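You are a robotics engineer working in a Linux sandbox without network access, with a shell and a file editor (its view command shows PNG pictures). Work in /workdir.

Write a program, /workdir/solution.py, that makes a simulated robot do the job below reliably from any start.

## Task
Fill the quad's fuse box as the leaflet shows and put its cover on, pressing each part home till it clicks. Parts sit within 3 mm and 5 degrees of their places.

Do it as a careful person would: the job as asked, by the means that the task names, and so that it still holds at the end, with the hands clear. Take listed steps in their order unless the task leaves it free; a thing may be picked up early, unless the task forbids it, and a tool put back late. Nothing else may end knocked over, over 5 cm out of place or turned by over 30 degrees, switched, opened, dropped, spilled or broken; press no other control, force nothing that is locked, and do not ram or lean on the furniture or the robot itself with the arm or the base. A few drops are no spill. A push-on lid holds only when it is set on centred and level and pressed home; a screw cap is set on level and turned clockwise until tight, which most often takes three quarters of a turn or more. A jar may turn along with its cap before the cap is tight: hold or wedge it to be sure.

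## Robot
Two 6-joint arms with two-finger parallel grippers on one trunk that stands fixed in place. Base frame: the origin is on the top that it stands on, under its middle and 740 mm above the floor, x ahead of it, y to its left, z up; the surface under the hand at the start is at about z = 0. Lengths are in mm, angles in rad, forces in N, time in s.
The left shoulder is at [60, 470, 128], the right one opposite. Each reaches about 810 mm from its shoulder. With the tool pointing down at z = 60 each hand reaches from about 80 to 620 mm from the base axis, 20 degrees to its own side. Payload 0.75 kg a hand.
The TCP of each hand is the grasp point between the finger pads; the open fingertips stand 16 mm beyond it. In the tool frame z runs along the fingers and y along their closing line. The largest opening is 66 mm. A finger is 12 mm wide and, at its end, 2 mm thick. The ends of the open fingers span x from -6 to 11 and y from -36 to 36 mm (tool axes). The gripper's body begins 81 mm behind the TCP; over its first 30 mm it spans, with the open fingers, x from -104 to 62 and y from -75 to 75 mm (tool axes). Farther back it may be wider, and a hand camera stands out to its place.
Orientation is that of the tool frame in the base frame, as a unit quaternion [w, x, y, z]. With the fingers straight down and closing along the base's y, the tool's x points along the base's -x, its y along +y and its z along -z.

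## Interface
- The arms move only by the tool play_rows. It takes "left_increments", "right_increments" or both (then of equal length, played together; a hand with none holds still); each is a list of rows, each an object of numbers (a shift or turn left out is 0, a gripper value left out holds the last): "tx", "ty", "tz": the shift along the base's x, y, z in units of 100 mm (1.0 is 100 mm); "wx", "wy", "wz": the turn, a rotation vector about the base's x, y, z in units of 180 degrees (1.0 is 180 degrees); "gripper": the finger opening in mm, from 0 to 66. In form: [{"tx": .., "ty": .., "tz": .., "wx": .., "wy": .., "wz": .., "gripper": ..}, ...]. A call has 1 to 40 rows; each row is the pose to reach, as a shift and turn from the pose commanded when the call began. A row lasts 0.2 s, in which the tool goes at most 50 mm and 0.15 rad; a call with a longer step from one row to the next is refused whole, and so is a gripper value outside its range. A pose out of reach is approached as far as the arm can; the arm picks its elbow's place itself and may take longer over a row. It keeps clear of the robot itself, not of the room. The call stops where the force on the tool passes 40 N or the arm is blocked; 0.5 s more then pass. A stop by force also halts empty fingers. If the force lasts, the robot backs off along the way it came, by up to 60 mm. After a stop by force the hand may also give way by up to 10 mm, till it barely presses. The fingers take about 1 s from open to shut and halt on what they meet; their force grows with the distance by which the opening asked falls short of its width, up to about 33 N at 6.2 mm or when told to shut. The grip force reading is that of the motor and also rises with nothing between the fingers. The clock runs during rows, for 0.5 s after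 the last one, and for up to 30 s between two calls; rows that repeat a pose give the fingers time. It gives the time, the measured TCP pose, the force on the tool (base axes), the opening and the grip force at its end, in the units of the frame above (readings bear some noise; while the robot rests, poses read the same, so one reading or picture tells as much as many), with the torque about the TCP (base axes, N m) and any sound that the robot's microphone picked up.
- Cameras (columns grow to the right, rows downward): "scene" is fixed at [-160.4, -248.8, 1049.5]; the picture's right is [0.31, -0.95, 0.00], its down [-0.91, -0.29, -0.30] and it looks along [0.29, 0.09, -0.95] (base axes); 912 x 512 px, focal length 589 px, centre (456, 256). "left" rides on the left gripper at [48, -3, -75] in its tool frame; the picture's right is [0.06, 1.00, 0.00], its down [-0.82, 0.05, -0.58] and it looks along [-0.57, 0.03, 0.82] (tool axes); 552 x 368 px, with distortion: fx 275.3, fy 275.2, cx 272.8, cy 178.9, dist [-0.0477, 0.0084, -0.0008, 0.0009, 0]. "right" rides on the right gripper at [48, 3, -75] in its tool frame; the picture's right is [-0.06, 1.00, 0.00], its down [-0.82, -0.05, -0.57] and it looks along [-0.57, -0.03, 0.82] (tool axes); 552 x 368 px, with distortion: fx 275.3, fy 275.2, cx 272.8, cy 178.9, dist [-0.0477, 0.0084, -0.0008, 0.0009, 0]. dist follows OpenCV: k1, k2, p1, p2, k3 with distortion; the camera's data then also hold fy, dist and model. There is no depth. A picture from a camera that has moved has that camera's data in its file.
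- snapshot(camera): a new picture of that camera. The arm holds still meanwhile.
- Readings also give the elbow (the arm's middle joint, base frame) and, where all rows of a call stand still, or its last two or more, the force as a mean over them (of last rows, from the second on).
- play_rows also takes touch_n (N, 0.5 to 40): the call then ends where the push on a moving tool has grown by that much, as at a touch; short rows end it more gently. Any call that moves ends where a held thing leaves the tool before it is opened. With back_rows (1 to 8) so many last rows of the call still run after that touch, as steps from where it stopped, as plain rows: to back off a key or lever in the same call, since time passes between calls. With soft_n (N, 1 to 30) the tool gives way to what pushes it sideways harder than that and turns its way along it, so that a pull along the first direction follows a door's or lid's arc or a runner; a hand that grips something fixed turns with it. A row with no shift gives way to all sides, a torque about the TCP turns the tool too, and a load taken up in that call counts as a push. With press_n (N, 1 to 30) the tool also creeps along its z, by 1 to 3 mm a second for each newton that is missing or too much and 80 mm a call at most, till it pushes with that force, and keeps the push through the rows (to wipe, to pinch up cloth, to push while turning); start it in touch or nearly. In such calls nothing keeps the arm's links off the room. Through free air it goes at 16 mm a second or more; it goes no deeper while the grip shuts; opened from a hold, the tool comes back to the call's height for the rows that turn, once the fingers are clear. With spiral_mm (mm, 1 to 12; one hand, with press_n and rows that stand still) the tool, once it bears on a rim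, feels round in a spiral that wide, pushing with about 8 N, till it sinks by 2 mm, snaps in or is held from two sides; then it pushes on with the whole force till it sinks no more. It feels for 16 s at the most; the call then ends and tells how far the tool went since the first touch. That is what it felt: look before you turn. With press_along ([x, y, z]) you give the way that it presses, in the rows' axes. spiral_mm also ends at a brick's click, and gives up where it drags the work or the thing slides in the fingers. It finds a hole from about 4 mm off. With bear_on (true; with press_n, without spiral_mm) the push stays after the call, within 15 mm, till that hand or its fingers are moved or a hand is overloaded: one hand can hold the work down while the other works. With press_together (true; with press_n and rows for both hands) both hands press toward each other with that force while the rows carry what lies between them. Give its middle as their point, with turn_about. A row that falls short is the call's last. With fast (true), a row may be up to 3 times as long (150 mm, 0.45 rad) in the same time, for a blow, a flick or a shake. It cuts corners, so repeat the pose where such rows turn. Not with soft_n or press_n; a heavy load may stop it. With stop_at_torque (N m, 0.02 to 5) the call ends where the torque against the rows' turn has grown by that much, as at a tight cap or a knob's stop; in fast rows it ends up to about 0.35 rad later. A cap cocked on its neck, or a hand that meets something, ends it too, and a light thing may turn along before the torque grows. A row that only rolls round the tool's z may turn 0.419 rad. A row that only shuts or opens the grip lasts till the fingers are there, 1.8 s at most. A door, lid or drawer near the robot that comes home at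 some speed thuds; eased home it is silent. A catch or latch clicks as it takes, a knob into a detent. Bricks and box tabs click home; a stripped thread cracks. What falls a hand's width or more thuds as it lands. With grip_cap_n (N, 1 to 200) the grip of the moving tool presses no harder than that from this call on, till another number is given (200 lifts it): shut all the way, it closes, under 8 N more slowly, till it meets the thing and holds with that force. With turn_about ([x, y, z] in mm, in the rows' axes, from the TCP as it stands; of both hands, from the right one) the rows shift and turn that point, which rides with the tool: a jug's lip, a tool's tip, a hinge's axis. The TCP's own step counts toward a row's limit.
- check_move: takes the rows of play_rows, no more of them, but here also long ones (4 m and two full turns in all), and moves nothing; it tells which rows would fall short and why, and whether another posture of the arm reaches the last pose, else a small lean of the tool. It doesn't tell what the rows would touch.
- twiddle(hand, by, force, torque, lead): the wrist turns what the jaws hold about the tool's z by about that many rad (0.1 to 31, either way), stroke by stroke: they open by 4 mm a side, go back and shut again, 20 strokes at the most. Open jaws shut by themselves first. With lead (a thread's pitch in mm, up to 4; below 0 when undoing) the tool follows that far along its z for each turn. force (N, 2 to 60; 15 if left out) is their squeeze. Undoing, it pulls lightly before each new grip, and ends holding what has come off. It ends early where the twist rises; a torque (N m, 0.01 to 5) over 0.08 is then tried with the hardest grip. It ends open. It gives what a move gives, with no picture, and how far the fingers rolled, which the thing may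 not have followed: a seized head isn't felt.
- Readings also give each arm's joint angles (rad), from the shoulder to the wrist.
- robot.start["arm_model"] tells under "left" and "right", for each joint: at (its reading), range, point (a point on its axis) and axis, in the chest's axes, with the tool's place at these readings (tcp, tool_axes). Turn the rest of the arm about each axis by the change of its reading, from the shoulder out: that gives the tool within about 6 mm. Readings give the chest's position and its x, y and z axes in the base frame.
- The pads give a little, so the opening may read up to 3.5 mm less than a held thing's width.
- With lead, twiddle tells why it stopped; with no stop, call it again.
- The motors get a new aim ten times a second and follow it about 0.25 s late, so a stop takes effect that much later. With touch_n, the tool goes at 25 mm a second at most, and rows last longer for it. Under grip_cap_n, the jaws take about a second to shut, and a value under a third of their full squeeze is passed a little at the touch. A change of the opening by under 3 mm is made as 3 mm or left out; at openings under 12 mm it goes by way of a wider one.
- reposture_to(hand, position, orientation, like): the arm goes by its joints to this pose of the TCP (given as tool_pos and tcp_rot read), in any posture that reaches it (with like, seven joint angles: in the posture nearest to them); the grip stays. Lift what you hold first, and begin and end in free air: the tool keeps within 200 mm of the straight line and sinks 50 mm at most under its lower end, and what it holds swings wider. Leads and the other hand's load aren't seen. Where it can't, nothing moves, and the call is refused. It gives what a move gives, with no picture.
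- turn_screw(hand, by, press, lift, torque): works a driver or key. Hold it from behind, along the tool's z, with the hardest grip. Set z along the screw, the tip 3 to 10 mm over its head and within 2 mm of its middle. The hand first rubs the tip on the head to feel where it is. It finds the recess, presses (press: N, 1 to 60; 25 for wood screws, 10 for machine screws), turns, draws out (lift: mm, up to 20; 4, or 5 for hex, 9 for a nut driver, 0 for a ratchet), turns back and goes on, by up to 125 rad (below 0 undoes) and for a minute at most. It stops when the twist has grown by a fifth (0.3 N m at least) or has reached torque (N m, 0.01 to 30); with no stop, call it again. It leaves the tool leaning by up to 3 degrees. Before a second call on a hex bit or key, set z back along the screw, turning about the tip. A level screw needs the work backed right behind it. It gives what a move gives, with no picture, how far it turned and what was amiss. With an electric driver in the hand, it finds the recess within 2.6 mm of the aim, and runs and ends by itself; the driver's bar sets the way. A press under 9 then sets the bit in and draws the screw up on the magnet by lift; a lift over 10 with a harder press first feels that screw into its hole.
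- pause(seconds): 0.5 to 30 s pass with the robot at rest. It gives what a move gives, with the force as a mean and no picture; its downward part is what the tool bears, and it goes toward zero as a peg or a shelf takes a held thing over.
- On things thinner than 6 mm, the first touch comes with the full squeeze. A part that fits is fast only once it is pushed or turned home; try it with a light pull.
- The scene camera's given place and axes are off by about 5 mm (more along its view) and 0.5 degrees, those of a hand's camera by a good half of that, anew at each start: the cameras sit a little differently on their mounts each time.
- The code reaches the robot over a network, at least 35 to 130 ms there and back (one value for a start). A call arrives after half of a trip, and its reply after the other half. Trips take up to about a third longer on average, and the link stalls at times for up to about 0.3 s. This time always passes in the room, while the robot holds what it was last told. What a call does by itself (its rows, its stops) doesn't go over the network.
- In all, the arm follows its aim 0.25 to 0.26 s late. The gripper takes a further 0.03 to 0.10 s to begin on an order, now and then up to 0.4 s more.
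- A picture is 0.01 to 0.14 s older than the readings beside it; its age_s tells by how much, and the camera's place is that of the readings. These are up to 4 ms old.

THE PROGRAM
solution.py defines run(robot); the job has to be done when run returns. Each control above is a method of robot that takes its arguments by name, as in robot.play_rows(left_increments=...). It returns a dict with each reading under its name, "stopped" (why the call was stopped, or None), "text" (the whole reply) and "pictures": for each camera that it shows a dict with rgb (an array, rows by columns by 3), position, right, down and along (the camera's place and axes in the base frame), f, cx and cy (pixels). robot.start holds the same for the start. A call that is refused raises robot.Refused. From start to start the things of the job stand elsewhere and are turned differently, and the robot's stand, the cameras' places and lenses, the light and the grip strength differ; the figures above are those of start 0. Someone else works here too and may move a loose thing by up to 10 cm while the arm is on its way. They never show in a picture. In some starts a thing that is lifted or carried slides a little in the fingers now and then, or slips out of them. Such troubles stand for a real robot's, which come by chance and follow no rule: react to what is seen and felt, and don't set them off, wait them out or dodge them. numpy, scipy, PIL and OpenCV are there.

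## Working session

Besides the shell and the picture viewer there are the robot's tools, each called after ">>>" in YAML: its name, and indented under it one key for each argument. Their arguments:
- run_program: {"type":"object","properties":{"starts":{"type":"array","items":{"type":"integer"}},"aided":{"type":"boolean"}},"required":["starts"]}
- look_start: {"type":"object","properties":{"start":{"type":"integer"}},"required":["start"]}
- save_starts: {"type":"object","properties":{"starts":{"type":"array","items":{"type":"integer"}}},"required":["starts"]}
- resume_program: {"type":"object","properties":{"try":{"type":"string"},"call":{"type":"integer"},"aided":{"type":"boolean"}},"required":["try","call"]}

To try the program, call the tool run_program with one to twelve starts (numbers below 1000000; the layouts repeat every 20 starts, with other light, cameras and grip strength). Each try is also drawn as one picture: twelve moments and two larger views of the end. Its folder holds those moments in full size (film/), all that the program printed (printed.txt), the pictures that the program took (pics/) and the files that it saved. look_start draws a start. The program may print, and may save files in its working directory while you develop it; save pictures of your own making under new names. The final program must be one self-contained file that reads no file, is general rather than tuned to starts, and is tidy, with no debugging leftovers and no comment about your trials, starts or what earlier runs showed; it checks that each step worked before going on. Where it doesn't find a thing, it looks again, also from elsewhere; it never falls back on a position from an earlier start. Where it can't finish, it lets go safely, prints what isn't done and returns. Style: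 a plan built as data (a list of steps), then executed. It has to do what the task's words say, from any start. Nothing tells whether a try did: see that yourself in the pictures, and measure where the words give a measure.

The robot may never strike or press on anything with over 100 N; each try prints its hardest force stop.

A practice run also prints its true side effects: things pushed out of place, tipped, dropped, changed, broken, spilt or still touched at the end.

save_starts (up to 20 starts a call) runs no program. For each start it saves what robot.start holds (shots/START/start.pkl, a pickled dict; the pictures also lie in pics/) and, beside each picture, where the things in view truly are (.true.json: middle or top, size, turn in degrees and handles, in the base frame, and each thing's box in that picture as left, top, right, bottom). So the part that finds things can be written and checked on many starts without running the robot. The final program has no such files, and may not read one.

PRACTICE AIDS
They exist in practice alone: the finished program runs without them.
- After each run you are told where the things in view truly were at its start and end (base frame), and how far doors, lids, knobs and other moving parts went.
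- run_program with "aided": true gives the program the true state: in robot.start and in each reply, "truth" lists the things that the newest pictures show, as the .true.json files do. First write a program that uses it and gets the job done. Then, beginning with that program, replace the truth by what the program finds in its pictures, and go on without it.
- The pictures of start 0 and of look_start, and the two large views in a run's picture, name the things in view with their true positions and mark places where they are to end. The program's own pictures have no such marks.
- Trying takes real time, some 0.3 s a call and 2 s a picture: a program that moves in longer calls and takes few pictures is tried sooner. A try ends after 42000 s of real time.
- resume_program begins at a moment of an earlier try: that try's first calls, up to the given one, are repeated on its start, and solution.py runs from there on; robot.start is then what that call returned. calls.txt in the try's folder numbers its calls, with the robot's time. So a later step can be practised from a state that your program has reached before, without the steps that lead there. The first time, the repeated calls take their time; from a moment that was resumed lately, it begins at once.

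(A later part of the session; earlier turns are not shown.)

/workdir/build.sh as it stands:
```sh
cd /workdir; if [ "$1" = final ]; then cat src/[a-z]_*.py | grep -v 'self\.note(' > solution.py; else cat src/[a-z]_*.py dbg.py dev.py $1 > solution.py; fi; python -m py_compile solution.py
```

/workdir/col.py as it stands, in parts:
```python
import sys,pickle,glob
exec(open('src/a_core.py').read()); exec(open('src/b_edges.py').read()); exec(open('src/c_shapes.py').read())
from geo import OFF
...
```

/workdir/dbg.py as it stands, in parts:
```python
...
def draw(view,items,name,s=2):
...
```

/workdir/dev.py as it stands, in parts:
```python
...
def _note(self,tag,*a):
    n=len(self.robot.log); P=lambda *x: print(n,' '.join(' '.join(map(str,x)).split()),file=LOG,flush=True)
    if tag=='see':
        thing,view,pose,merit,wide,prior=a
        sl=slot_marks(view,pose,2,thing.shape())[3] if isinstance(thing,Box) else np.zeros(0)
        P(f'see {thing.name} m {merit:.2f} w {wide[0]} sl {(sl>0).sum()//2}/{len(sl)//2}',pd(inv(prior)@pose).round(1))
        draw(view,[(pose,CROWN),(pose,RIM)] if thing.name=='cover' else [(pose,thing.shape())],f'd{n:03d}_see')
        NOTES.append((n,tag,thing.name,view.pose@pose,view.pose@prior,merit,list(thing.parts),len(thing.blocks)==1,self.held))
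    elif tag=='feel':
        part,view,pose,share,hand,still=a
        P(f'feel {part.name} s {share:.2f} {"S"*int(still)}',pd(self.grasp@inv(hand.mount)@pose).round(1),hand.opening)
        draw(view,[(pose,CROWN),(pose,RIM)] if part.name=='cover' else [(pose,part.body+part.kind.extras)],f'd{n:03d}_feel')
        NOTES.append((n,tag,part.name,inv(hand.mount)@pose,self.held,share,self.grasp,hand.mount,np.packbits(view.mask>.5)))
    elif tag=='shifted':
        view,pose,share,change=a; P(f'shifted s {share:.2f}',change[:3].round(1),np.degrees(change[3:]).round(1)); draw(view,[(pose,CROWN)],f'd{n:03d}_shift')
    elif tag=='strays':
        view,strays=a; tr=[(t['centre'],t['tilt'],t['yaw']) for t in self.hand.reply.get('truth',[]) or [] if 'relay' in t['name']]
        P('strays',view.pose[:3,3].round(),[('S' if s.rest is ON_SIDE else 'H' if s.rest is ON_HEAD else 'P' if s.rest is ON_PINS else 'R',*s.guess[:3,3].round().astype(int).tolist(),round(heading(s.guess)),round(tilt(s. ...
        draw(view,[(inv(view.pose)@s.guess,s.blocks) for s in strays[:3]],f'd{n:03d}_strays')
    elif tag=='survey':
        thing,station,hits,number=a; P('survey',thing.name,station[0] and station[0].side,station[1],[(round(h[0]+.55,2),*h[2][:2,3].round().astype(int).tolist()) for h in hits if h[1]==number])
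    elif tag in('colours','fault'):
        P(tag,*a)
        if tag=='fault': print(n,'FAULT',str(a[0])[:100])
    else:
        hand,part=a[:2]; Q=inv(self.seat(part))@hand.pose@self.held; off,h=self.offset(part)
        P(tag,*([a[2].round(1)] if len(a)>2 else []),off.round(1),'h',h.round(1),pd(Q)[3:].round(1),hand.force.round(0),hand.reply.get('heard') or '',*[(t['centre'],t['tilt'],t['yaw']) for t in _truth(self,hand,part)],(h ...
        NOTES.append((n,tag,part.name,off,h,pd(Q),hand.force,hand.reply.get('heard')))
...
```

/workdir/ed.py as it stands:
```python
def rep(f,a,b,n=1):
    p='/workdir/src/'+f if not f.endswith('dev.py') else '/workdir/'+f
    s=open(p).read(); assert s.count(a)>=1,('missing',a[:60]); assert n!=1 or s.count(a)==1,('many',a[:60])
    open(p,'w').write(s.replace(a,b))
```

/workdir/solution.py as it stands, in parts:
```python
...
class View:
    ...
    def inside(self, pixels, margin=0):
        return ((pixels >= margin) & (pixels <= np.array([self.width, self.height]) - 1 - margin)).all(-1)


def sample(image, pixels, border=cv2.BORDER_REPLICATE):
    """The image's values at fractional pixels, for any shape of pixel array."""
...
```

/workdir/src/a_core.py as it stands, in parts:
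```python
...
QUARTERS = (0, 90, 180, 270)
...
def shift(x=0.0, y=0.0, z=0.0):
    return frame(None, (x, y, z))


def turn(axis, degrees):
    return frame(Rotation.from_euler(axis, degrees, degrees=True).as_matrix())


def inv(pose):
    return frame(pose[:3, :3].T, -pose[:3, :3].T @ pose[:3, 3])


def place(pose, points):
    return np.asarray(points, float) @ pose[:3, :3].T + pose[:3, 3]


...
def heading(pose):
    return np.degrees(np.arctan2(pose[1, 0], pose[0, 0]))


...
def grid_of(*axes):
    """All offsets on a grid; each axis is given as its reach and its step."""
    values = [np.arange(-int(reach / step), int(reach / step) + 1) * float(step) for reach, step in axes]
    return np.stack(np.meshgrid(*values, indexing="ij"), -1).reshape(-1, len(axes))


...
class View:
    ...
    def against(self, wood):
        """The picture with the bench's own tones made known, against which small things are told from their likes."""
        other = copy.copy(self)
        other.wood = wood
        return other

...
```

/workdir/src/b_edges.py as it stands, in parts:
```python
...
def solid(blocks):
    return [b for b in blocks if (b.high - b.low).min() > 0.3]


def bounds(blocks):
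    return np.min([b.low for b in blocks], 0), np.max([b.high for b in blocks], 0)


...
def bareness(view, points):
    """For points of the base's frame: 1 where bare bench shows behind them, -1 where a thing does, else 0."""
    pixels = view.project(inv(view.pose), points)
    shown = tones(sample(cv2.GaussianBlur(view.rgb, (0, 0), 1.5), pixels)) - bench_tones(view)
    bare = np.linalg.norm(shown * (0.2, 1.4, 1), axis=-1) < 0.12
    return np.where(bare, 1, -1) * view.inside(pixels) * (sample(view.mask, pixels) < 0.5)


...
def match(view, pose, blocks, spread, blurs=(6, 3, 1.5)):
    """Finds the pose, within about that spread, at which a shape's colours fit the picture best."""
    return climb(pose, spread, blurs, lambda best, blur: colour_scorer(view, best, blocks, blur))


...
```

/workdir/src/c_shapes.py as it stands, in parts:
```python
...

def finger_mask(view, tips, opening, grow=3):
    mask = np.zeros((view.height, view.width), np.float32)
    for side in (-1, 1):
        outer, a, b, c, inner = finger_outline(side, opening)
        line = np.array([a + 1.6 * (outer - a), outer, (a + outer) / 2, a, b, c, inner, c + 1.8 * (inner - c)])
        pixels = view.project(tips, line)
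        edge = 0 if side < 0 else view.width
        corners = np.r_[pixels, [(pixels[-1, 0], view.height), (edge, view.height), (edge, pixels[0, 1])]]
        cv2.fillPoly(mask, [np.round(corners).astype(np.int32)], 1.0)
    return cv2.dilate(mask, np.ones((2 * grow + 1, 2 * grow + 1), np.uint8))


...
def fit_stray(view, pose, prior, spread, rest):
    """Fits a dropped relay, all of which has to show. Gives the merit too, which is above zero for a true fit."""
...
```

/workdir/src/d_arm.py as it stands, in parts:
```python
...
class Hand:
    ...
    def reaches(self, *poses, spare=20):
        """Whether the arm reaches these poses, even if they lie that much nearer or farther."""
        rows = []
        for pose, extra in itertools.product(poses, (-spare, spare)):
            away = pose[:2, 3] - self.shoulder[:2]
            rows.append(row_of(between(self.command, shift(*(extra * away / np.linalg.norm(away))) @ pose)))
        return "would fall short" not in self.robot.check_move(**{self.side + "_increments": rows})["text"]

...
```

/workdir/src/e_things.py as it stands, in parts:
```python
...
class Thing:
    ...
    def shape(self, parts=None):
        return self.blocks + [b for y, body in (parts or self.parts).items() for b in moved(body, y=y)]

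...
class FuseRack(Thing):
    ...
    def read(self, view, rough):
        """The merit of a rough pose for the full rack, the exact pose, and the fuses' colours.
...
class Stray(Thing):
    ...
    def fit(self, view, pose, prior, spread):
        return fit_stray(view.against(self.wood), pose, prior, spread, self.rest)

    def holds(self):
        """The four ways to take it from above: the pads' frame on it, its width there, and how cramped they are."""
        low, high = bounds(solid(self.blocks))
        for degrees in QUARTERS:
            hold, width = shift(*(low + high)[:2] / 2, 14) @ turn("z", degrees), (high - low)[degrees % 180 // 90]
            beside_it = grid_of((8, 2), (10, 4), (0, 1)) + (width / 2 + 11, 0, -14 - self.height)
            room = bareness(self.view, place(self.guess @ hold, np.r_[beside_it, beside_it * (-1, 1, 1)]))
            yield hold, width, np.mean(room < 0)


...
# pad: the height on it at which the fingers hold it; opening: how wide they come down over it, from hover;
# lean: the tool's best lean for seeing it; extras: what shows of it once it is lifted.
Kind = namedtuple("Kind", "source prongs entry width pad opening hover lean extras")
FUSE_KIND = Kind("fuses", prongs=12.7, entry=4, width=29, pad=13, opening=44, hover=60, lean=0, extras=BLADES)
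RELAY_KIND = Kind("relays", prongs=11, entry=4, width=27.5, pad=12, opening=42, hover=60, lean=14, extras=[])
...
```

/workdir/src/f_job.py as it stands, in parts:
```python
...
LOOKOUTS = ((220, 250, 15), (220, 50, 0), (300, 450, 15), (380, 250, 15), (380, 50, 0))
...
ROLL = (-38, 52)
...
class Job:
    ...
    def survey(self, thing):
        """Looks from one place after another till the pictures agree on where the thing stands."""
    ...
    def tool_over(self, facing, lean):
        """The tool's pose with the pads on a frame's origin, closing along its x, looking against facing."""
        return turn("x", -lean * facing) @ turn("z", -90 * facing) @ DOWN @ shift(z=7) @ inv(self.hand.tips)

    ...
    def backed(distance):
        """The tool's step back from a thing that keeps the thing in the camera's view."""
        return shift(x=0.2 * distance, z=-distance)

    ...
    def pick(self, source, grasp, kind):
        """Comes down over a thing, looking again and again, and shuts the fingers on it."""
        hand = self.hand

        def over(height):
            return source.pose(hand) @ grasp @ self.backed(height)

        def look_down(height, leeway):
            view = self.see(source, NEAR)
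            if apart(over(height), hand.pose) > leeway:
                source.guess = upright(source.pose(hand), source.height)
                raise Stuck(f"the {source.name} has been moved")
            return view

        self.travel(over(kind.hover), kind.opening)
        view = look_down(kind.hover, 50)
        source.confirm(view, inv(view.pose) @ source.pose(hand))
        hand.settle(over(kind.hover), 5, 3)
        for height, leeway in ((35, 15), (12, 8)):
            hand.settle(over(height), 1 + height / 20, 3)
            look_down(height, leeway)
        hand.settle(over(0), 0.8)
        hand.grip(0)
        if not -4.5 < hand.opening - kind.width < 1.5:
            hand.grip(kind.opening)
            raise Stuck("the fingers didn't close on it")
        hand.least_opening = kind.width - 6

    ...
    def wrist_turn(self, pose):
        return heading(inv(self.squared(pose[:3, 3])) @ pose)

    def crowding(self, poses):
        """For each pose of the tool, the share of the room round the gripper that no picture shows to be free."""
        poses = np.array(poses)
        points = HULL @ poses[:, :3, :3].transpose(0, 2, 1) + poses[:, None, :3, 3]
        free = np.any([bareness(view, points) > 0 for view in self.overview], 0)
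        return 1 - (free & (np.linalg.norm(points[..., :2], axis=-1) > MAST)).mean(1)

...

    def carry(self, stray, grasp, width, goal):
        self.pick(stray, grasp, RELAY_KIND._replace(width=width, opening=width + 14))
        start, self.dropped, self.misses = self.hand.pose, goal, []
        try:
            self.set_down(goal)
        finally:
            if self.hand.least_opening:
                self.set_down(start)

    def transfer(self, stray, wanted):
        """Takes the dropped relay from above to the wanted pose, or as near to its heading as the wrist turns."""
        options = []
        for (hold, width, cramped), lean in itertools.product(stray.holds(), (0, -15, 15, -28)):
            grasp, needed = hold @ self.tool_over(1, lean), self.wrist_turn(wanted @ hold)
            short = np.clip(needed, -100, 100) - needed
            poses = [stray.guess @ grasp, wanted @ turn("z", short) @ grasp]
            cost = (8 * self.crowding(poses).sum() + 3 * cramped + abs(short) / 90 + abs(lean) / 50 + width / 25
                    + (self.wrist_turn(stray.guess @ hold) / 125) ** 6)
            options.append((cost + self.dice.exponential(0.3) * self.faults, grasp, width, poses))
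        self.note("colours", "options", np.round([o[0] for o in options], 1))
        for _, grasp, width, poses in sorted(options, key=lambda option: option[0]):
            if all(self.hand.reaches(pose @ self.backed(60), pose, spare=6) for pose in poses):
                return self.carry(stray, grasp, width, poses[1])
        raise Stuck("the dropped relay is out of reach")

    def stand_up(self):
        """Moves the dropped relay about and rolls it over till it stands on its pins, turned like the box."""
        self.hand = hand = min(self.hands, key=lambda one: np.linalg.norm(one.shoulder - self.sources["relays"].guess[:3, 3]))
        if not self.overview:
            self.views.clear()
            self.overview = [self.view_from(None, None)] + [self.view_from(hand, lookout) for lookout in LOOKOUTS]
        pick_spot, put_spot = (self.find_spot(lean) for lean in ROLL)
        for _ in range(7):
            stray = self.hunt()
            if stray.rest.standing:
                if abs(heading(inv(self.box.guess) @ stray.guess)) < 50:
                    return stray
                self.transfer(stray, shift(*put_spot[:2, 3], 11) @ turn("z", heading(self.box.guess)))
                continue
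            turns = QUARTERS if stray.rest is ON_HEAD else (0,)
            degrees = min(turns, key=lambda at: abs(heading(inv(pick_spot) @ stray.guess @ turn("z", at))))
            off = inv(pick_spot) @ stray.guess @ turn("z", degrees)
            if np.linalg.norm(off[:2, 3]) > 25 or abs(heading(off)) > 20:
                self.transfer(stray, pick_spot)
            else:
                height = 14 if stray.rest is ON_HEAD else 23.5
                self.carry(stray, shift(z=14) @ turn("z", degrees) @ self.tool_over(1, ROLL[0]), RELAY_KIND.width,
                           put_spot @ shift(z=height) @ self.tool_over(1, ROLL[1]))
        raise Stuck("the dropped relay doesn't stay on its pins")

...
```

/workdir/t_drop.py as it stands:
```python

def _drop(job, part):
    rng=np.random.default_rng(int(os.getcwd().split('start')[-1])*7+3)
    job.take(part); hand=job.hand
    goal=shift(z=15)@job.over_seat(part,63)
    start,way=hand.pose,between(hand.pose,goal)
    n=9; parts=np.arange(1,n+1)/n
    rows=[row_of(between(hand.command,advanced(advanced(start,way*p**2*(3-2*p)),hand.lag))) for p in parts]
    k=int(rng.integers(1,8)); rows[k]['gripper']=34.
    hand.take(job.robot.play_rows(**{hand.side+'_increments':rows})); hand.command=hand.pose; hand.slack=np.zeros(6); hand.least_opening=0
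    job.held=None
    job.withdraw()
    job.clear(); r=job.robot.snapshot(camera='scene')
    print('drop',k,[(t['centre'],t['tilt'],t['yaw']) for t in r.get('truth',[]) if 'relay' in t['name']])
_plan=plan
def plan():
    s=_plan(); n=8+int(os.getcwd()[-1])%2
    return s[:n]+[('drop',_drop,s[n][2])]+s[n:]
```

View /workdir/v/a.png

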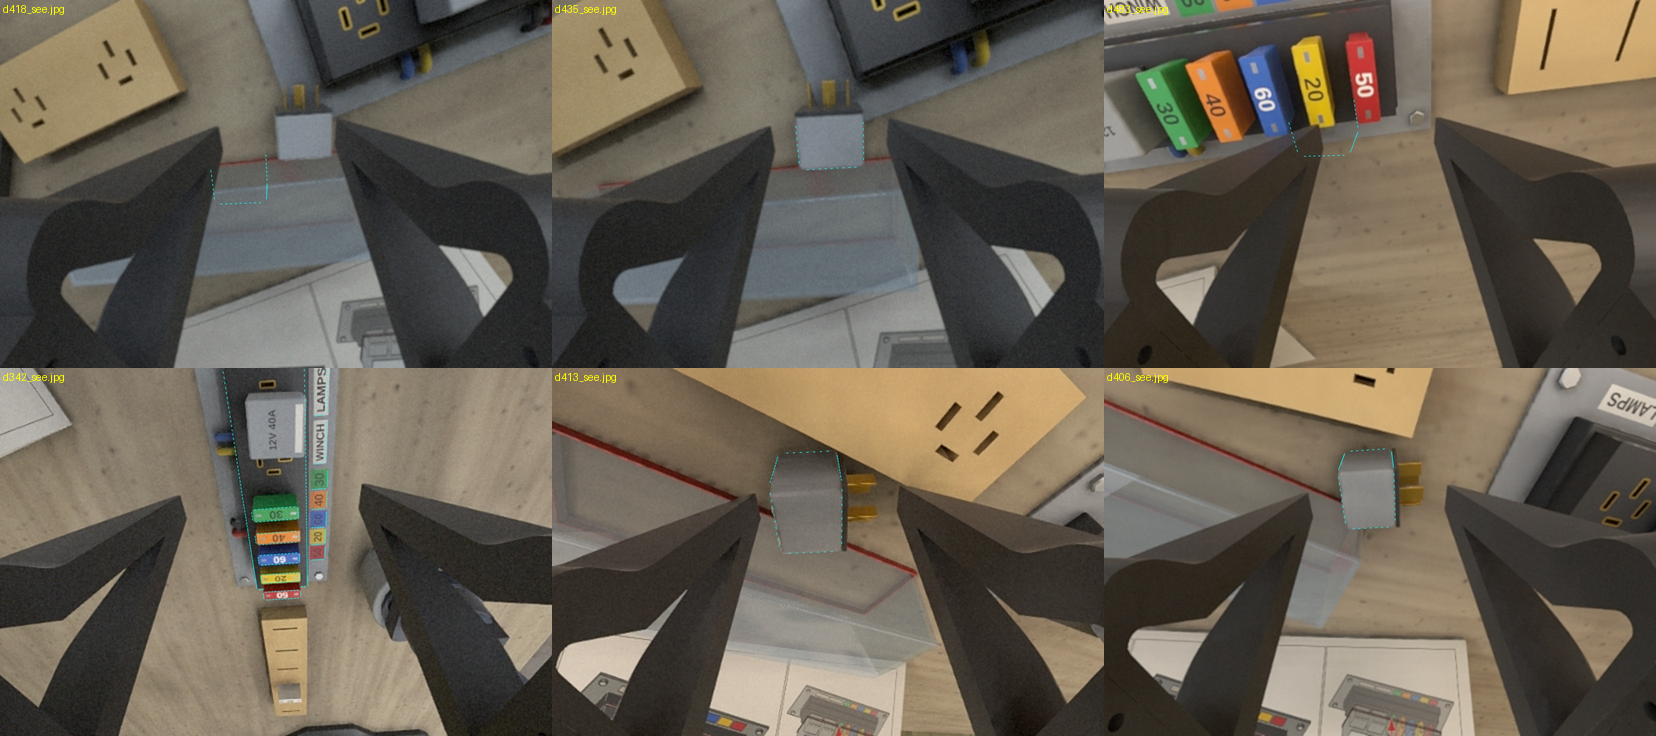

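```bash
cd /workdir && cp -r src src_bak034 && cat > /tmp/e.py <<'EOF'
from ed import rep
rep('e_things.py', '''        return fit_stray(view.against(self.wood), pose, prior, spread, self.rest)

    def holds(self):
        """The four ways to take it from above: the pads' frame on it, its width there, and how cramped they are."""
        low, high = bounds(solid(self.blocks))
        for degrees in QUARTERS:
            hold, width = shift(*(low + high)[:2] / 2, 14) @ turn("z", degrees), (high - low)[degrees % 180 // 90]
            beside_it = grid_of((8, 2), (10, 4), (0, 1)) + (width / 2 + 11, 0, -14 - self.height)
            room = bareness(self.view, place(self.guess @ hold, np.r_[beside_it, beside_it * (-1, 1, 1)]))
            yield hold, width, np.mean(room < 0)
''', '''        """Once it is known, it need not stand out as well from what lies round it."""
        pose, merit = fit_stray(view.against(self.wood), pose, prior, spread, self.rest)
        return pose, merit + 0.45

    def holds(self):
        """Ways to take it from above: the pads' frame on it, its width there, and how far askew they meet it."""
        low, high = bounds(solid(self.blocks))
        for degrees, skew in itertools.product(QUARTERS, (0, -25, 25)):
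            axis = degrees % 180 // 90
            middle = np.eye(2)[axis] * (low + high)[axis] / 2
            yield shift(*middle, 14) @ turn("z", degrees + skew), (high - low)[axis], abs(skew)

    def neighbours(self, hand, things):
        """The things that stand round it: the pose of each as its picture shows it, and its taller blocks."""
        for thing in things:
            prior = inv(self.view.pose) @ thing.pose(hand)
            pose = match(self.view, prior, thing.shape(), (8, 8, 4, 0.02, 0.02, 0.04))[0]
            yield self.view.pose @ pose, [b for b in thing.shape() if b.colour and b.high[2] - b.low[2] > 5]
''')
rep('c_shapes.py', '''def finger_mask(view, tips, opening, grow=3):''', '''def clearance(tips, opening, pose, blocks):
    """How near the open fingers, which grow stouter toward the hand, come to the blocks of a thing at that pose."""
    points = [(x, side * (opening / 2 + y), -up) for side in (-1, 1) for up in range(0, 51, 10)
              for x in (-5 - 0.36 * up, 0, 5 + 0.2 * up) for y in (0, 2 + 0.42 * up)]
    points = place(inv(pose) @ tips, points)
    return min(np.maximum(b.low - points, points - b.high).max(1).min() for b in blocks)


def finger_mask(view, tips, opening, grow=3):''')
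rep('f_job.py', '''    def carry(self, stray, grasp, width, goal):
        self.pick(stray, grasp, RELAY_KIND._replace(width=width, opening=width + 14))
''', '''    def carry(self, stray, grasp, kind, goal):
        self.pick(stray, grasp, kind)
''')
rep('f_job.py', '''        options = []
        for (hold, width, cramped), lean in itertools.product(stray.holds(), (0, -15, 15, -28)):
            grasp, needed = hold @ self.tool_over(1, lean), self.wrist_turn(wanted @ hold)
            short = np.clip(needed, -100, 100) - needed
            poses = [stray.guess @ grasp, wanted @ turn("z", short) @ grasp]
            cost = (8 * self.crowding(poses).sum() + 3 * cramped + abs(short) / 90 + abs(lean) / 50 + width / 25
                    + (self.wrist_turn(stray.guess @ hold) / 125) ** 6)
            options.append((cost + self.dice.exponential(0.3) * self.faults, grasp, width, poses))
        self.note("colours", "options", np.round([o[0] for o in options], 1))
        for _, grasp, width, poses in sorted(options, key=lambda option: option[0]):
            if all(self.hand.reaches(pose @ self.backed(60), pose, spare=6) for pose in poses):
                return self.carry(stray, grasp, width, poses[1])
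''', '''        hand, options = self.hand, []
        things = [thing for thing in (self.box, *self.sources.values()) if thing.guess is not None]
        neighbours = list(stray.neighbours(hand, things))
        for (hold, width, skew), lean in itertools.product(stray.holds(), (0, -15, 15, -28)):
            kind = RELAY_KIND._replace(width=width, leeway=1.5 + skew / 3, opening=width + 14 + skew / 5)
            grasp, needed = hold @ self.tool_over(1, lean), self.wrist_turn(wanted @ hold)
            short = np.clip(needed, -100, 100) - needed
            poses = [stray.guess @ grasp, wanted @ turn("z", short) @ grasp]
            room = min(clearance(poses[0] @ hand.tips, kind.opening, *neighbour) for neighbour in neighbours)
            cost = (8 * self.crowding(poses).sum() + max(5 - room, 0) / 2 + abs(short) / 90 + abs(lean) / 50
                    + width / 25 + skew / 25 + (self.wrist_turn(stray.guess @ hold) / 125) ** 6)
            options.append((cost + self.dice.exponential(0.15) * self.faults, grasp, kind, poses))
            self.note("colours", "option", round(heading(hold)), lean, "room", round(room), "crowd", self.crowding(poses).round(2), "short", round(short), "wrist", round(self.wrist_turn(stray.guess @ hold)), "cost", round(options[-1][0], 1))
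        self.note("neighbours", stray, neighbours)
        for _, grasp, kind, poses in sorted(options, key=lambda option: option[0]):
            if all(hand.reaches(pose @ self.backed(60), pose, spare=6) for pose in poses):
                self.note("colours", "chosen", round(_, 1))
                return self.carry(stray, grasp, kind, poses[1])
''')
rep('f_job.py', '''self.tool_over(1, ROLL[0]), RELAY_KIND.width,
''', '''self.tool_over(1, ROLL[0]), RELAY_KIND,
''')
rep('f_job.py', '''        if not -4.5 < hand.opening - kind.width < 1.5:''', '''        if not -4.5 < hand.opening - kind.width < kind.leeway:''')
rep('f_job.py', '''for lookout in LOOKOUTS]
        pick_spot''', '''for lookout in LOOKOUTS]
            with contextlib.suppress(Stuck):  # The cover only matters here if it is in the fingers' way.
                self.survey(self.sources["cover"])
        pick_spot''')
rep('e_things.py', '''# lean: the tool's best lean for seeing it; extras: what shows of it once it is lifted.
Kind = namedtuple("Kind", "source prongs entry width pad opening hover lean extras")''', '''# lean: the tool's best lean for seeing it; extras: what shows of it once it is lifted;
# leeway: how much more than its width a good grip may measure.
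Kind = namedtuple("Kind", "source prongs entry width pad opening hover lean extras leeway", defaults=[1.5])''')
EOF
PYTHONPATH=. python /tmp/e.py && python - <<'EOF'
s=open('/workdir/dev.py').read()
s=s.replace("    elif tag=='survey':","""    elif tag=='neighbours':
        stray,nb=a; draw(stray.view,[(inv(stray.view.pose)@p,b) for p,b in nb],f'd{n:03d}_nb')
    elif tag=='survey':""")
open('/workdir/dev.py','w').write(s)
s=open('/workdir/t_drop.py').read()
s=s[:s.index('_plan=plan')]+"""_plan=plan
def plan():
    s=_plan()
    return [s[0],s[2],s[8],('drop',_drop,s[9][2]),s[9],s[-1]]
"""
open('/workdir/t_drop2.py','w').write(s)
EOF
sh build.sh t_drop2.py; grep -n 'bareness' src/*.py | cut -c1-120
```

```text
src/b_edges.py:162:def bareness(view, points):
src/f_job.py:440:        free = np.any([bareness(view, points) > 0 for view in self.overview], 0)
```

```bash
cd /workdir && cat > /tmp/e.py <<'EOF'
from ed import rep
rep('b_edges.py', '''def bareness(view, points):
    """For points of the base's frame: 1 where bare bench shows behind them, -1 where a thing does, else 0."""
''', '''def free_in(view, points):
    """Which points of the base's frame the picture shows to be free, by the bare bench behind them."""
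''')
rep('b_edges.py', '''    return np.where(bare, 1, -1) * view.inside(pixels) * (sample(view.mask, pixels) < 0.5)
''', '''    return bare & view.inside(pixels) & (sample(view.mask, pixels) < 0.5)
''')
rep('f_job.py', "[bareness(view, points) > 0 for view in self.overview]", "[free_in(view, points) for view in self.overview]")
EOF
PYTHONPATH=. python /tmp/e.py && sh build.sh t_drop2.py && tail -5 solution.py && grep -c 'def neighbours' solution.py
```

```text
    print('drop',k,[(t['centre'],t['tilt'],t['yaw']) for t in r.get('truth',[]) if 'relay' in t['name']])
_plan=plan
def plan():
    s=_plan()
    return [s[0],s[2],s[8],('drop',_drop,s[9][2]),s[9],s[-1]]
1
```

>>> run_program:
  starts: [1083,1085,1086,1081,1100,1102,1104,1106,1107,1110,1112,1116]
  aided: true

```text
start 1083: the program ran to its end; ended at 445 s after 284 calls; force stops 0; side effects: none; picture: runs/035_start1083/film.png
truly, at the start (base frame, mm): yellow maxi fuse middle [128.0, 100.0, 23.0], turned -90.0 degrees; green maxi fuse middle [128.0, 220.0, 23.0], turned -90.0 degrees; orange maxi fuse middle [128.0, 60.0, 23.0], turned -90.0 degrees; red maxi fuse middle [128.0, 140.0, 23.0], turned -90.0 degrees; blue maxi fuse middle [128.0, 260.0, 23.0], turned -90.0 degrees; cube relay middle [103.0, -281.0, 26.0], turned -90.0 degrees; cube relay middle [103.0, -339.0, 26.0], turned -90.0 degrees; clear fuse cover middle [197.0, -316.0, 23.0], turned -91.0 degrees; fuse box leaflet middle [404.0, -342.0, 133.0], turned -82.0 degrees; white maxi fuse middle [128.0, 180.0, 23.0], turned -90.0 degrees; flashlight middle [438.0, 485.0, 22.0], turned -35.0 degrees
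truly, at the end (base frame, mm): yellow maxi fuse middle [128.0, 100.0, 23.0], turned -90.0 degrees; green maxi fuse middle [128.0, 220.0, 23.0], turned -90.0 degrees; orange maxi fuse middle [128.0, 60.0, 23.0], turned -90.0 degrees; red maxi fuse middle [128.0, 140.0, 23.0], turned -90.0 degrees; blue maxi fuse middle [128.0, 260.0, 23.0], turned -90.0 degrees; cube relay middle [128.0, -129.0, 41.0], turned -90.0 degrees; cube relay middle [128.0, -163.0, 40.0], turned -90.0 degrees; clear fuse cover middle [197.0, -316.0, 23.0], turned -91.0 degrees; fuse box leaflet middle [404.0, -342.0, 133.0], turned -82.0 degrees; flashlight middle [438.0, 485.0, 22.0], turned -35.0 degrees; white maxi fuse middle [128.0, 180.0, 23.0], turned -90.0 degrees
drop 6 [([128.0, -129.0, 41.0], 0, -90.0), ([97.0, -225.0, 15.0], 86, -90.0)]
The fuse box is filled and covered.
MB 231 cpu 136

start 1085: the program ran to its end; ended at 1406 s after 582 calls; force stops 0; side effects: none; picture: runs/035_start1085/film.png
truly, at the start (base frame, mm): yellow maxi fuse middle [228.0, 100.0, 23.0], turned -90.0 degrees; green maxi fuse middle [228.0, 220.0, 23.0], turned -90.0 degrees; orange maxi fuse middle [228.0, 60.0, 23.0], turned -90.0 degrees; red maxi fuse middle [228.0, 140.0, 23.0], turned -90.0 degrees; blue maxi fuse middle [228.0, 260.0, 23.0], turned -90.0 degrees; cube relay middle [203.0, -281.0, 26.0], turned -90.0 degrees; cube relay middle [203.0, -339.0, 26.0], turned -90.0 degrees; clear fuse cover middle [274.0, -357.0, 23.0], turned -98.0 degrees; white maxi fuse middle [228.0, 180.0, 23.0], turned -90.0 degrees; fuse box leaflet middle [502.0, -354.0, 133.0], turned -79.0 degrees
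truly, at the end (base frame, mm): 
drop 4 [([228.0, -129.0, 40.0], 0, -90.0), ([321.0, -214.0, 14.0], 90, -82.0)]
180 FAULT a relay was dropped and is nowhere to be seen
226 FAULT a relay was dropped and is nowhere to be seen
276 FAULT a relay was dropped and is nowhere to be seen
326 FAULT a relay was dropped and is nowhere to be seen
376 FAULT a relay was dropped and is nowhere to be seen
426 FAULT a relay was dropped and is nowhere to be seen
480 FAULT a relay was dropped and is nowhere to be seen
532 FAULT a relay was dropped and is nowhere to be seen
578 FAULT a relay was dropped and is nowhere to be seen
Stopped: a relay was dropped and is nowhere to be seen. Not done: fit the lamps relay
MB 230 cpu 883

start 1086: the program ran to its end; ended at 488 s after 287 calls; force stops 0; side effects: none; picture: runs/035_start1086/film.png
truly, at the start (base frame, mm): yellow maxi fuse middle [128.0, 100.0, 23.0], turned -90.0 degrees; green maxi fuse middle [128.0, 220.0, 23.0], turned -90.0 degrees; orange maxi fuse middle [128.0, 60.0, 23.0], turned -90.0 degrees; red maxi fuse middle [128.0, 140.0, 23.0], turned -90.0 degrees; blue maxi fuse middle [128.0, 260.0, 23.0], turned -90.0 degrees; cube relay middle [103.0, -281.0, 26.0], turned -90.0 degrees; cube relay middle [103.0, -339.0, 26.0], turned -90.0 degrees; clear fuse cover middle [198.0, -269.0, 23.0], turned -105.0 degrees; fuse box leaflet middle [377.0, -332.0, 133.0], turned -87.0 degrees; white maxi fuse middle [128.0, 180.0, 23.0], turned -90.0 degrees; flashlight middle [438.0, 485.0, 22.0], turned -35.0 degrees
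truly, at the end (base frame, mm): yellow maxi fuse middle [128.0, 100.0, 23.0], turned -90.0 degrees; green maxi fuse middle [128.0, 220.0, 23.0], turned -90.0 degrees; orange maxi fuse middle [128.0, 60.0, 23.0], turned -90.0 degrees; red maxi fuse middle [128.0, 140.0, 23.0], turned -90.0 degrees; blue maxi fuse middle [128.0, 260.0, 23.0], turned -90.0 degrees; cube relay middle [128.0, -129.0, 40.0], turned -90.0 degrees; cube relay middle [128.0, -163.0, 41.0], turned -90.0 degrees; clear fuse cover middle [199.0, -269.0, 23.0], turned -105.0 degrees; fuse box leaflet middle [377.0, -332.0, 133.0], turned -87.0 degrees; flashlight middle [438.0, 485.0, 22.0], turned -35.0 degrees; white maxi fuse middle [128.0, 180.0, 23.0], turned -90.0 degrees
drop 5 [([128.0, -129.0, 40.0], 0, -90.0), ([157.0, -224.0, 14.0], 90, -113.0)]
The fuse box is filled and covered.
MB 231 cpu 149

start 1081: the program ran to its end; ended at 620 s after 375 calls; force stops 0; side effects: none; picture: runs/035_start1081/film.png
truly, at the start (base frame, mm): yellow maxi fuse middle [128.0, 100.0, 23.0], turned -90.0 degrees; green maxi fuse middle [128.0, 220.0, 23.0], turned -90.0 degrees; orange maxi fuse middle [128.0, 60.0, 23.0], turned -90.0 degrees; red maxi fuse middle [128.0, 140.0, 23.0], turned -90.0 degrees; blue maxi fuse middle [128.0, 260.0, 23.0], turned -90.0 degrees; cube relay middle [103.0, -281.0, 26.0], turned -90.0 degrees; cube relay middle [103.0, -339.0, 26.0], turned -90.0 degrees; clear fuse cover middle [215.0, -375.0, 23.0], turned -84.0 degrees; fuse box leaflet middle [383.0, -355.0, 133.0], turned -84.0 degrees; white maxi fuse middle [128.0, 180.0, 23.0], turned -90.0 degrees; flashlight middle [438.0, 485.0, 22.0], turned -35.0 degrees
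truly, at the end (base frame, mm): yellow maxi fuse middle [128.0, 100.0, 23.0], turned -90.0 degrees; green maxi fuse middle [128.0, 220.0, 23.0], turned -90.0 degrees; orange maxi fuse middle [128.0, 60.0, 23.0], turned -90.0 degrees; red maxi fuse middle [128.0, 140.0, 23.0], turned -90.0 degrees; blue maxi fuse middle [128.0, 260.0, 23.0], turned -90.0 degrees; cube relay middle [128.0, -129.0, 40.0], turned -90.0 degrees; cube relay middle [128.0, -163.0, 41.0], turned -90.0 degrees; clear fuse cover middle [215.0, -375.0, 23.0], turned -84.0 degrees; fuse box leaflet middle [415.0, -371.0, 133.0], turned -90.0 degrees; flashlight middle [438.0, 485.0, 22.0], turned -35.0 degrees; white maxi fuse middle [128.0, 180.0, 23.0], turned -90.0 degrees
drop 7 [([128.0, -129.0, 40.0], 1, -90.0), ([40.0, -242.0, 14.0], 90, 147.0)]
235 FAULT the dropped relay isn't where it was seen
The fuse box is filled and covered.
MB 230 cpu 181

start 1100: the program ran to its end; ended at 496 s after 317 calls; force stops 0; side effects: none; picture: runs/035_start1100/film.png
truly, at the start (base frame, mm): yellow maxi fuse middle [128.0, 100.0, 23.0], turned -90.0 degrees; green maxi fuse middle [128.0, 220.0, 23.0], turned -90.0 degrees; orange maxi fuse middle [128.0, 60.0, 23.0], turned -90.0 degrees; red maxi fuse middle [128.0, 140.0, 23.0], turned -90.0 degrees; blue maxi fuse middle [128.0, 260.0, 23.0], turned -90.0 degrees; cube relay middle [103.0, -281.0, 26.0], turned -90.0 degrees; cube relay middle [103.0, -339.0, 26.0], turned -90.0 degrees; clear fuse cover middle [194.0, -312.0, 23.0], turned -105.0 degrees; fuse box leaflet middle [396.0, -359.0, 133.0], turned -79.0 degrees; white maxi fuse middle [128.0, 180.0, 23.0], turned -90.0 degrees; flashlight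 middle [438.0, 485.0, 22.0], turned -35.0 degrees
truly, at the end (base frame, mm): yellow maxi fuse middle [128.0, 100.0, 23.0], turned -90.0 degrees; green maxi fuse middle [128.0, 220.0, 23.0], turned -90.0 degrees; orange maxi fuse middle [128.0, 60.0, 23.0], turned -90.0 degrees; red maxi fuse middle [128.0, 140.0, 23.0], turned -90.0 degrees; blue maxi fuse middle [128.0, 260.0, 23.0], turned -90.0 degrees; cube relay middle [128.0, -129.0, 40.0], turned -90.0 degrees; cube relay middle [128.0, -163.0, 40.0], turned -90.0 degrees; clear fuse cover middle [194.0, -312.0, 23.0], turned -105.0 degrees; fuse box leaflet middle [396.0, -359.0, 133.0], turned -79.0 degrees; flashlight middle [438.0, 485.0, 22.0], turned -35.0 degrees; white maxi fuse middle [128.0, 180.0, 23.0], turned -90.0 degrees
drop 7 [([128.0, -129.0, 40.0], 1, -90.0), ([255.0, -47.0, 14.0], 90, 163.0)]
The fuse box is filled and covered.
MB 239 cpu 150

start 1102: the program ran to its end; ended at 374 s after 212 calls; force stops 0; side effects: none; picture: runs/035_start1102/film.png
truly, at the start (base frame, mm): yellow maxi fuse middle [128.0, 100.0, 23.0], turned -90.0 degrees; green maxi fuse middle [128.0, 220.0, 23.0], turned -90.0 degrees; orange maxi fuse middle [128.0, 60.0, 23.0], turned -90.0 degrees; red maxi fuse middle [128.0, 140.0, 23.0], turned -90.0 degrees; blue maxi fuse middle [128.0, 260.0, 23.0], turned -90.0 degrees; cube relay middle [103.0, -281.0, 26.0], turned -90.0 degrees; cube relay middle [103.0, -339.0, 26.0], turned -90.0 degrees; clear fuse cover middle [212.0, -307.0, 23.0], turned -95.0 degrees; fuse box leaflet middle [412.0, -336.0, 133.0], turned -76.0 degrees; white maxi fuse middle [128.0, 180.0, 23.0], turned -90.0 degrees
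truly, at the end (base frame, mm): yellow maxi fuse middle [128.0, 100.0, 23.0], turned -90.0 degrees; green maxi fuse middle [128.0, 220.0, 23.0], turned -90.0 degrees; orange maxi fuse middle [128.0, 60.0, 23.0], turned -90.0 degrees; red maxi fuse middle [128.0, 140.0, 23.0], turned -90.0 degrees; blue maxi fuse middle [128.0, 260.0, 23.0], turned -90.0 degrees; cube relay middle [128.0, -129.0, 40.0], turned -90.0 degrees; cube relay middle [128.0, -163.0, 41.0], turned -90.0 degrees; clear fuse cover middle [212.0, -307.0, 23.0], turned -95.0 degrees; fuse box leaflet middle [412.0, -336.0, 133.0], turned -76.0 degrees; flashlight middle [438.0, 485.0, 22.0], turned -35.0 degrees; white maxi fuse middle [128.0, 180.0, 23.0], turned -90.0 degrees
16 FAULT the fuse box isn't where it was seen
drop 4 [([128.0, -129.0, 40.0], 1, -90.0), ([114.0, -276.0, 37.0], 0, -91.0)]
The fuse box is filled and covered.
MB 230 cpu 139

start 1104: the program ran to its end; ended at 1191 s after 619 calls; force stops 6, the hardest at 59 N; side effects: none; picture: runs/035_start1104/film.png
truly, at the start (base frame, mm): yellow maxi fuse middle [128.0, 100.0, 23.0], turned -90.0 degrees; green maxi fuse middle [128.0, 220.0, 23.0], turned -90.0 degrees; orange maxi fuse middle [128.0, 60.0, 23.0], turned -90.0 degrees; red maxi fuse middle [128.0, 140.0, 23.0], turned -90.0 degrees; blue maxi fuse middle [128.0, 260.0, 23.0], turned -90.0 degrees; cube relay middle [103.0, -281.0, 26.0], turned -90.0 degrees; cube relay middle [103.0, -339.0, 26.0], turned -90.0 degrees; clear fuse cover middle [209.0, -307.0, 23.0], turned -77.0 degrees; fuse box leaflet middle [423.0, -333.0, 133.0], turned -78.0 degrees; white maxi fuse middle [128.0, 180.0, 23.0], turned -90.0 degrees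; flashlight middle [438.0, 485.0, 22.0], turned -35.0 degrees
truly, at the end (base frame, mm): yellow maxi fuse middle [128.0, 100.0, 23.0], turned -90.0 degrees; green maxi fuse middle [128.0, 220.0, 23.0], turned -90.0 degrees; orange maxi fuse middle [128.0, 60.0, 23.0], turned -90.0 degrees; red maxi fuse middle [128.0, 140.0, 23.0], turned -90.0 degrees; blue maxi fuse middle [128.0, 260.0, 23.0], turned -90.0 degrees; cube relay middle [128.0, -128.0, 41.0], turned -90.0 degrees; cube relay middle [151.0, -357.0, 14.0], turned 138.0 degrees; clear fuse cover middle [211.0, -307.0, 23.0], turned -77.0 degrees; fuse box leaflet middle [423.0, -333.0, 133.0], turned -78.0 degrees; flashlight middle [438.0, 485.0, 22.0], turned -35.0 degrees; white maxi fuse middle [128.0, 180.0, 23.0], turned -90.0 degrees
91 FAULT the hand doesn't get there
drop 3 [([128.0, -128.0, 41.0], 2, -90.0), ([151.0, -357.0, 14.0], 90, 138.0)]
180 FAULT stopped in row 3 (right hand): the force on the tool passed its limit at 59 N (the readings are from
208 FAULT stopped in row 3 (right hand): the force on the tool passed its limit at 49 N (the readings are from
296 FAULT a relay was dropped and is nowhere to be seen
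322 FAULT stopped in row 3 (right hand): the force on the tool passed its limit at 49 N (the readings are from
358 FAULT stopped in row 3 (right hand): the force on the tool passed its limit at 49 N (the readings are from
461 FAULT the fingers didn't close on it
541 FAULT a relay was dropped and is nowhere to be seen
584 FAULT stopped in row 3 (right hand): the force on the tool passed its limit at 47 N (the readings are from
615 FAULT stopped in row 3 (right hand): the force on the tool passed its limit at 49 N (the readings are from
Stopped: stopped in row 3 (right hand): the force on the tool passed its limit at 49 N (the readings are from after the stop); the commanded pose is now the measured one. Not done: fit the lamps relay
MB 230 cpu 709

start 1106: the program ran to its end; ended at 271 s after 183 calls; force stops 0; side effects: none; picture: runs/035_start1106/film.png
truly, at the start (base frame, mm): yellow maxi fuse middle [128.0, 100.0, 23.0], turned -90.0 degrees; green maxi fuse middle [128.0, 220.0, 23.0], turned -90.0 degrees; orange maxi fuse middle [128.0, 60.0, 23.0], turned -90.0 degrees; red maxi fuse middle [128.0, 140.0, 23.0], turned -90.0 degrees; blue maxi fuse middle [128.0, 260.0, 23.0], turned -90.0 degrees; cube relay middle [103.0, -281.0, 26.0], turned -90.0 degrees; cube relay middle [103.0, -339.0, 26.0], turned -90.0 degrees; clear fuse cover middle [198.0, -269.0, 23.0], turned -105.0 degrees; fuse box leaflet middle [377.0, -332.0, 133.0], turned -87.0 degrees; white maxi fuse middle [128.0, 180.0, 23.0], turned -90.0 degrees; flashlight middle [438.0, 485.0, 22.0], turned -35.0 degrees
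truly, at the end (base frame, mm): yellow maxi fuse middle [128.0, 100.0, 23.0], turned -90.0 degrees; green maxi fuse middle [128.0, 220.0, 23.0], turned -90.0 degrees; orange maxi fuse middle [128.0, 60.0, 23.0], turned -90.0 degrees; red maxi fuse middle [128.0, 140.0, 23.0], turned -90.0 degrees; blue maxi fuse middle [128.0, 260.0, 23.0], turned -90.0 degrees; cube relay middle [128.0, -129.0, 40.0], turned -90.0 degrees; cube relay middle [128.0, -163.0, 41.0], turned -90.0 degrees; clear fuse cover middle [198.0, -269.0, 23.0], turned -105.0 degrees; fuse box leaflet middle [377.0, -332.0, 133.0], turned -87.0 degrees; flashlight middle [438.0, 485.0, 22.0], turned -35.0 degrees; white maxi fuse middle [128.0, 180.0, 23.0], turned -90.0 degrees
drop 4 [([128.0, -129.0, 40.0], 0, -90.0), ([116.0, -268.0, 37.0], 0, -87.0)]
The fuse box is filled and covered.
MB 232 cpu 96

start 1107: the program ran to its end; ended at 292 s after 185 calls; force stops 0; side effects: none; picture: runs/035_start1107/film.png
truly, at the start (base frame, mm): yellow maxi fuse middle [128.0, 100.0, 23.0], turned -90.0 degrees; green maxi fuse middle [128.0, 220.0, 23.0], turned -90.0 degrees; orange maxi fuse middle [128.0, 60.0, 23.0], turned -90.0 degrees; red maxi fuse middle [128.0, 140.0, 23.0], turned -90.0 degrees; blue maxi fuse middle [128.0, 260.0, 23.0], turned -90.0 degrees; cube relay middle [103.0, -281.0, 26.0], turned -90.0 degrees; cube relay middle [103.0, -339.0, 26.0], turned -90.0 degrees; clear fuse cover middle [212.0, -279.0, 23.0], turned -100.0 degrees; fuse box leaflet middle [373.0, -312.0, 133.0], turned -91.0 degrees; white maxi fuse middle [128.0, 180.0, 23.0], turned -90.0 degrees; flashlight middle [438.0, 485.0, 22.0], turned -35.0 degrees
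truly, at the end (base frame, mm): yellow maxi fuse middle [128.0, 100.0, 23.0], turned -90.0 degrees; green maxi fuse middle [128.0, 220.0, 23.0], turned -90.0 degrees; orange maxi fuse middle [128.0, 60.0, 23.0], turned -90.0 degrees; red maxi fuse middle [128.0, 140.0, 23.0], turned -90.0 degrees; blue maxi fuse middle [128.0, 260.0, 23.0], turned -90.0 degrees; cube relay middle [128.0, -129.0, 40.0], turned -90.0 degrees; cube relay middle [128.0, -163.0, 40.0], turned -90.0 degrees; clear fuse cover middle [212.0, -279.0, 23.0], turned -100.0 degrees; fuse box leaflet middle [373.0, -312.0, 133.0], turned -91.0 degrees; flashlight middle [438.0, 485.0, 22.0], turned -35.0 degrees; white maxi fuse middle [128.0, 180.0, 23.0], turned -90.0 degrees
drop 3 [([128.0, -129.0, 40.0], 1, -90.0), ([110.0, -305.0, 37.0], 0, -92.0)]
The fuse box is filled and covered.
MB 230 cpu 98

start 1110: the program ran to its end; ended at 1069 s after 507 calls; force stops 4, the hardest at 67 N; side effects: none; picture: runs/035_start1110/film.png
truly, at the start (base frame, mm): yellow maxi fuse middle [128.0, 100.0, 23.0], turned -90.0 degrees; green maxi fuse middle [128.0, 220.0, 23.0], turned -90.0 degrees; orange maxi fuse middle [128.0, 60.0, 23.0], turned -90.0 degrees; red maxi fuse middle [128.0, 140.0, 23.0], turned -90.0 degrees; blue maxi fuse middle [128.0, 260.0, 23.0], turned -90.0 degrees; cube relay middle [103.0, -281.0, 26.0], turned -90.0 degrees; cube relay middle [103.0, -339.0, 26.0], turned -90.0 degrees; clear fuse cover middle [187.0, -325.0, 23.0], turned -76.0 degrees; fuse box leaflet middle [375.0, -326.0, 133.0], turned -86.0 degrees; white maxi fuse middle [128.0, 180.0, 23.0], turned -90.0 degrees; flashlight middle [438.0, 485.0, 22.0],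 turned -35.0 degrees
truly, at the end (base frame, mm): yellow maxi fuse middle [128.0, 100.0, 23.0], turned -90.0 degrees; green maxi fuse middle [128.0, 220.0, 23.0], turned -90.0 degrees; orange maxi fuse middle [128.0, 60.0, 23.0], turned -90.0 degrees; red maxi fuse middle [128.0, 140.0, 23.0], turned -90.0 degrees; blue maxi fuse middle [128.0, 260.0, 23.0], turned -90.0 degrees; cube relay middle [128.0, -129.0, 41.0], turned -89.0 degrees; cube relay middle [142.0, -364.0, 18.0], turned -89.0 degrees; clear fuse cover middle [191.0, -324.0, 23.0], turned -78.0 degrees; fuse box leaflet middle [375.0, -326.0, 133.0], turned -86.0 degrees; flashlight middle [438.0, 485.0, 22.0], turned -35.0 degrees; white maxi fuse middle [128.0, 180.0, 23.0], turned -90.0 degrees
drop 4 [([128.0, -129.0, 41.0], 0, -89.0), ([142.0, -364.0, 18.0], 180, -89.0)]
164 FAULT stopped in row 2 (right hand): the force on the tool passed its limit at 67 N (the readings are from
222 FAULT the dropped relay isn't where it was seen
272 FAULT a relay was dropped and is nowhere to be seen
323 FAULT a relay was dropped and is nowhere to be seen
342 FAULT stopped in row 2 (right hand): the force on the tool passed its limit at 43 N (the readings are from
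387 FAULT a relay was dropped and is nowhere to be seen
410 FAULT stopped in row 2 (right hand): the force on the tool passed its limit at 63 N (the readings are from
455 FAULT a relay was dropped and is nowhere to be seen
503 FAULT stopped in row 2 (right hand): the force on the tool passed its limit at 48 N (the readings are from
Stopped: stopped in row 2 (right hand): the force on the tool passed its limit at 48 N (the readings are from after the stop); the commanded pose is now the measured one. Not done: fit the lamps relay
MB 230 cpu 636

start 1112: the program ran to its end; ended at 483 s after 286 calls; force stops 0; side effects: none; picture: runs/035_start1112/film.png
truly, at the start (base frame, mm): yellow maxi fuse middle [278.0, 50.0, 23.0], turned -90.0 degrees; green maxi fuse middle [278.0, 170.0, 23.0], turned -90.0 degrees; orange maxi fuse middle [278.0, 10.0, 23.0], turned -90.0 degrees; red maxi fuse middle [278.0, 90.0, 23.0], turned -90.0 degrees; blue maxi fuse middle [278.0, 210.0, 23.0], turned -90.0 degrees; cube relay middle [253.0, -331.0, 26.0], turned -90.0 degrees; cube relay middle [253.0, -389.0, 26.0], turned -90.0 degrees; clear fuse cover middle [330.0, -445.0, 23.0], turned -93.0 degrees; white maxi fuse middle [278.0, 130.0, 23.0], turned -90.0 degrees; fuse box leaflet middle [531.0, -395.0, 133.0], turned -83.0 degrees
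truly, at the end (base frame, mm): yellow maxi fuse middle [278.0, 50.0, 23.0], turned -90.0 degrees; green maxi fuse middle [278.0, 170.0, 23.0], turned -90.0 degrees; orange maxi fuse middle [278.0, 10.0, 23.0], turned -90.0 degrees; red maxi fuse middle [278.0, 90.0, 23.0], turned -90.0 degrees; blue maxi fuse middle [278.0, 210.0, 23.0], turned -90.0 degrees; cube relay middle [278.0, -179.0, 40.0], turned -90.0 degrees; cube relay middle [278.0, -213.0, 41.0], turned -90.0 degrees; clear fuse cover middle [330.0, -445.0, 23.0], turned -93.0 degrees; fuse box leaflet middle [531.0, -395.0, 133.0], turned -83.0 degrees; white maxi fuse middle [278.0, 130.0, 23.0], turned -90.0 degrees
drop 4 [([278.0, -179.0, 40.0], 1, -90.0), ([232.0, -284.0, 14.0], 90, 1.0)]
250 HEARD pop
250 FAULT it sat crooked
The fuse box is filled and covered.
MB 231 cpu 154

start 1116: the program ran to its end; ended at 530 s after 294 calls; force stops 1, the hardest at 59 N; side effects: none; picture: runs/035_start1116/film.png
truly, at the start (base frame, mm): yellow maxi fuse middle [278.0, 50.0, 23.0], turned -90.0 degrees; green maxi fuse middle [278.0, 170.0, 23.0], turned -90.0 degrees; orange maxi fuse middle [278.0, 10.0, 23.0], turned -90.0 degrees; red maxi fuse middle [278.0, 90.0, 23.0], turned -90.0 degrees; blue maxi fuse middle [278.0, 210.0, 23.0], turned -90.0 degrees; cube relay middle [253.0, -331.0, 26.0], turned -90.0 degrees; cube relay middle [253.0, -389.0, 26.0], turned -90.0 degrees; clear fuse cover middle [318.0, -385.0, 23.0], turned -93.0 degrees; white maxi fuse middle [278.0, 130.0, 23.0], turned -90.0 degrees; fuse box leaflet middle [515.0, -390.0, 133.0], turned -85.0 degrees
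truly, at the end (base frame, mm): yellow maxi fuse middle [278.0, 50.0, 23.0], turned -90.0 degrees; green maxi fuse middle [278.0, 170.0, 23.0], turned -90.0 degrees; orange maxi fuse middle [277.0, 9.0, 23.0], turned -90.0 degrees; red maxi fuse middle [278.0, 90.0, 23.0], turned -90.0 degrees; blue maxi fuse middle [278.0, 210.0, 23.0], turned -90.0 degrees; cube relay middle [278.0, -179.0, 40.0], turned -90.0 degrees; cube relay middle [278.0, -213.0, 40.0], turned -90.0 degrees; clear fuse cover middle [320.0, -385.0, 23.0], turned -93.0 degrees; fuse box leaflet middle [515.0, -390.0, 133.0], turned -85.0 degrees; white maxi fuse middle [278.0, 130.0, 23.0], turned -90.0 degrees
drop 2 [([278.0, -179.0, 40.0], 0, -90.0), ([198.0, -481.0, 14.0], 90, 81.0)]
186 FAULT stopped in row 4 (right hand): the force on the tool passed its limit at 59 N (the readings are from
The fuse box is filled and covered.
MB 231 cpu 173
```

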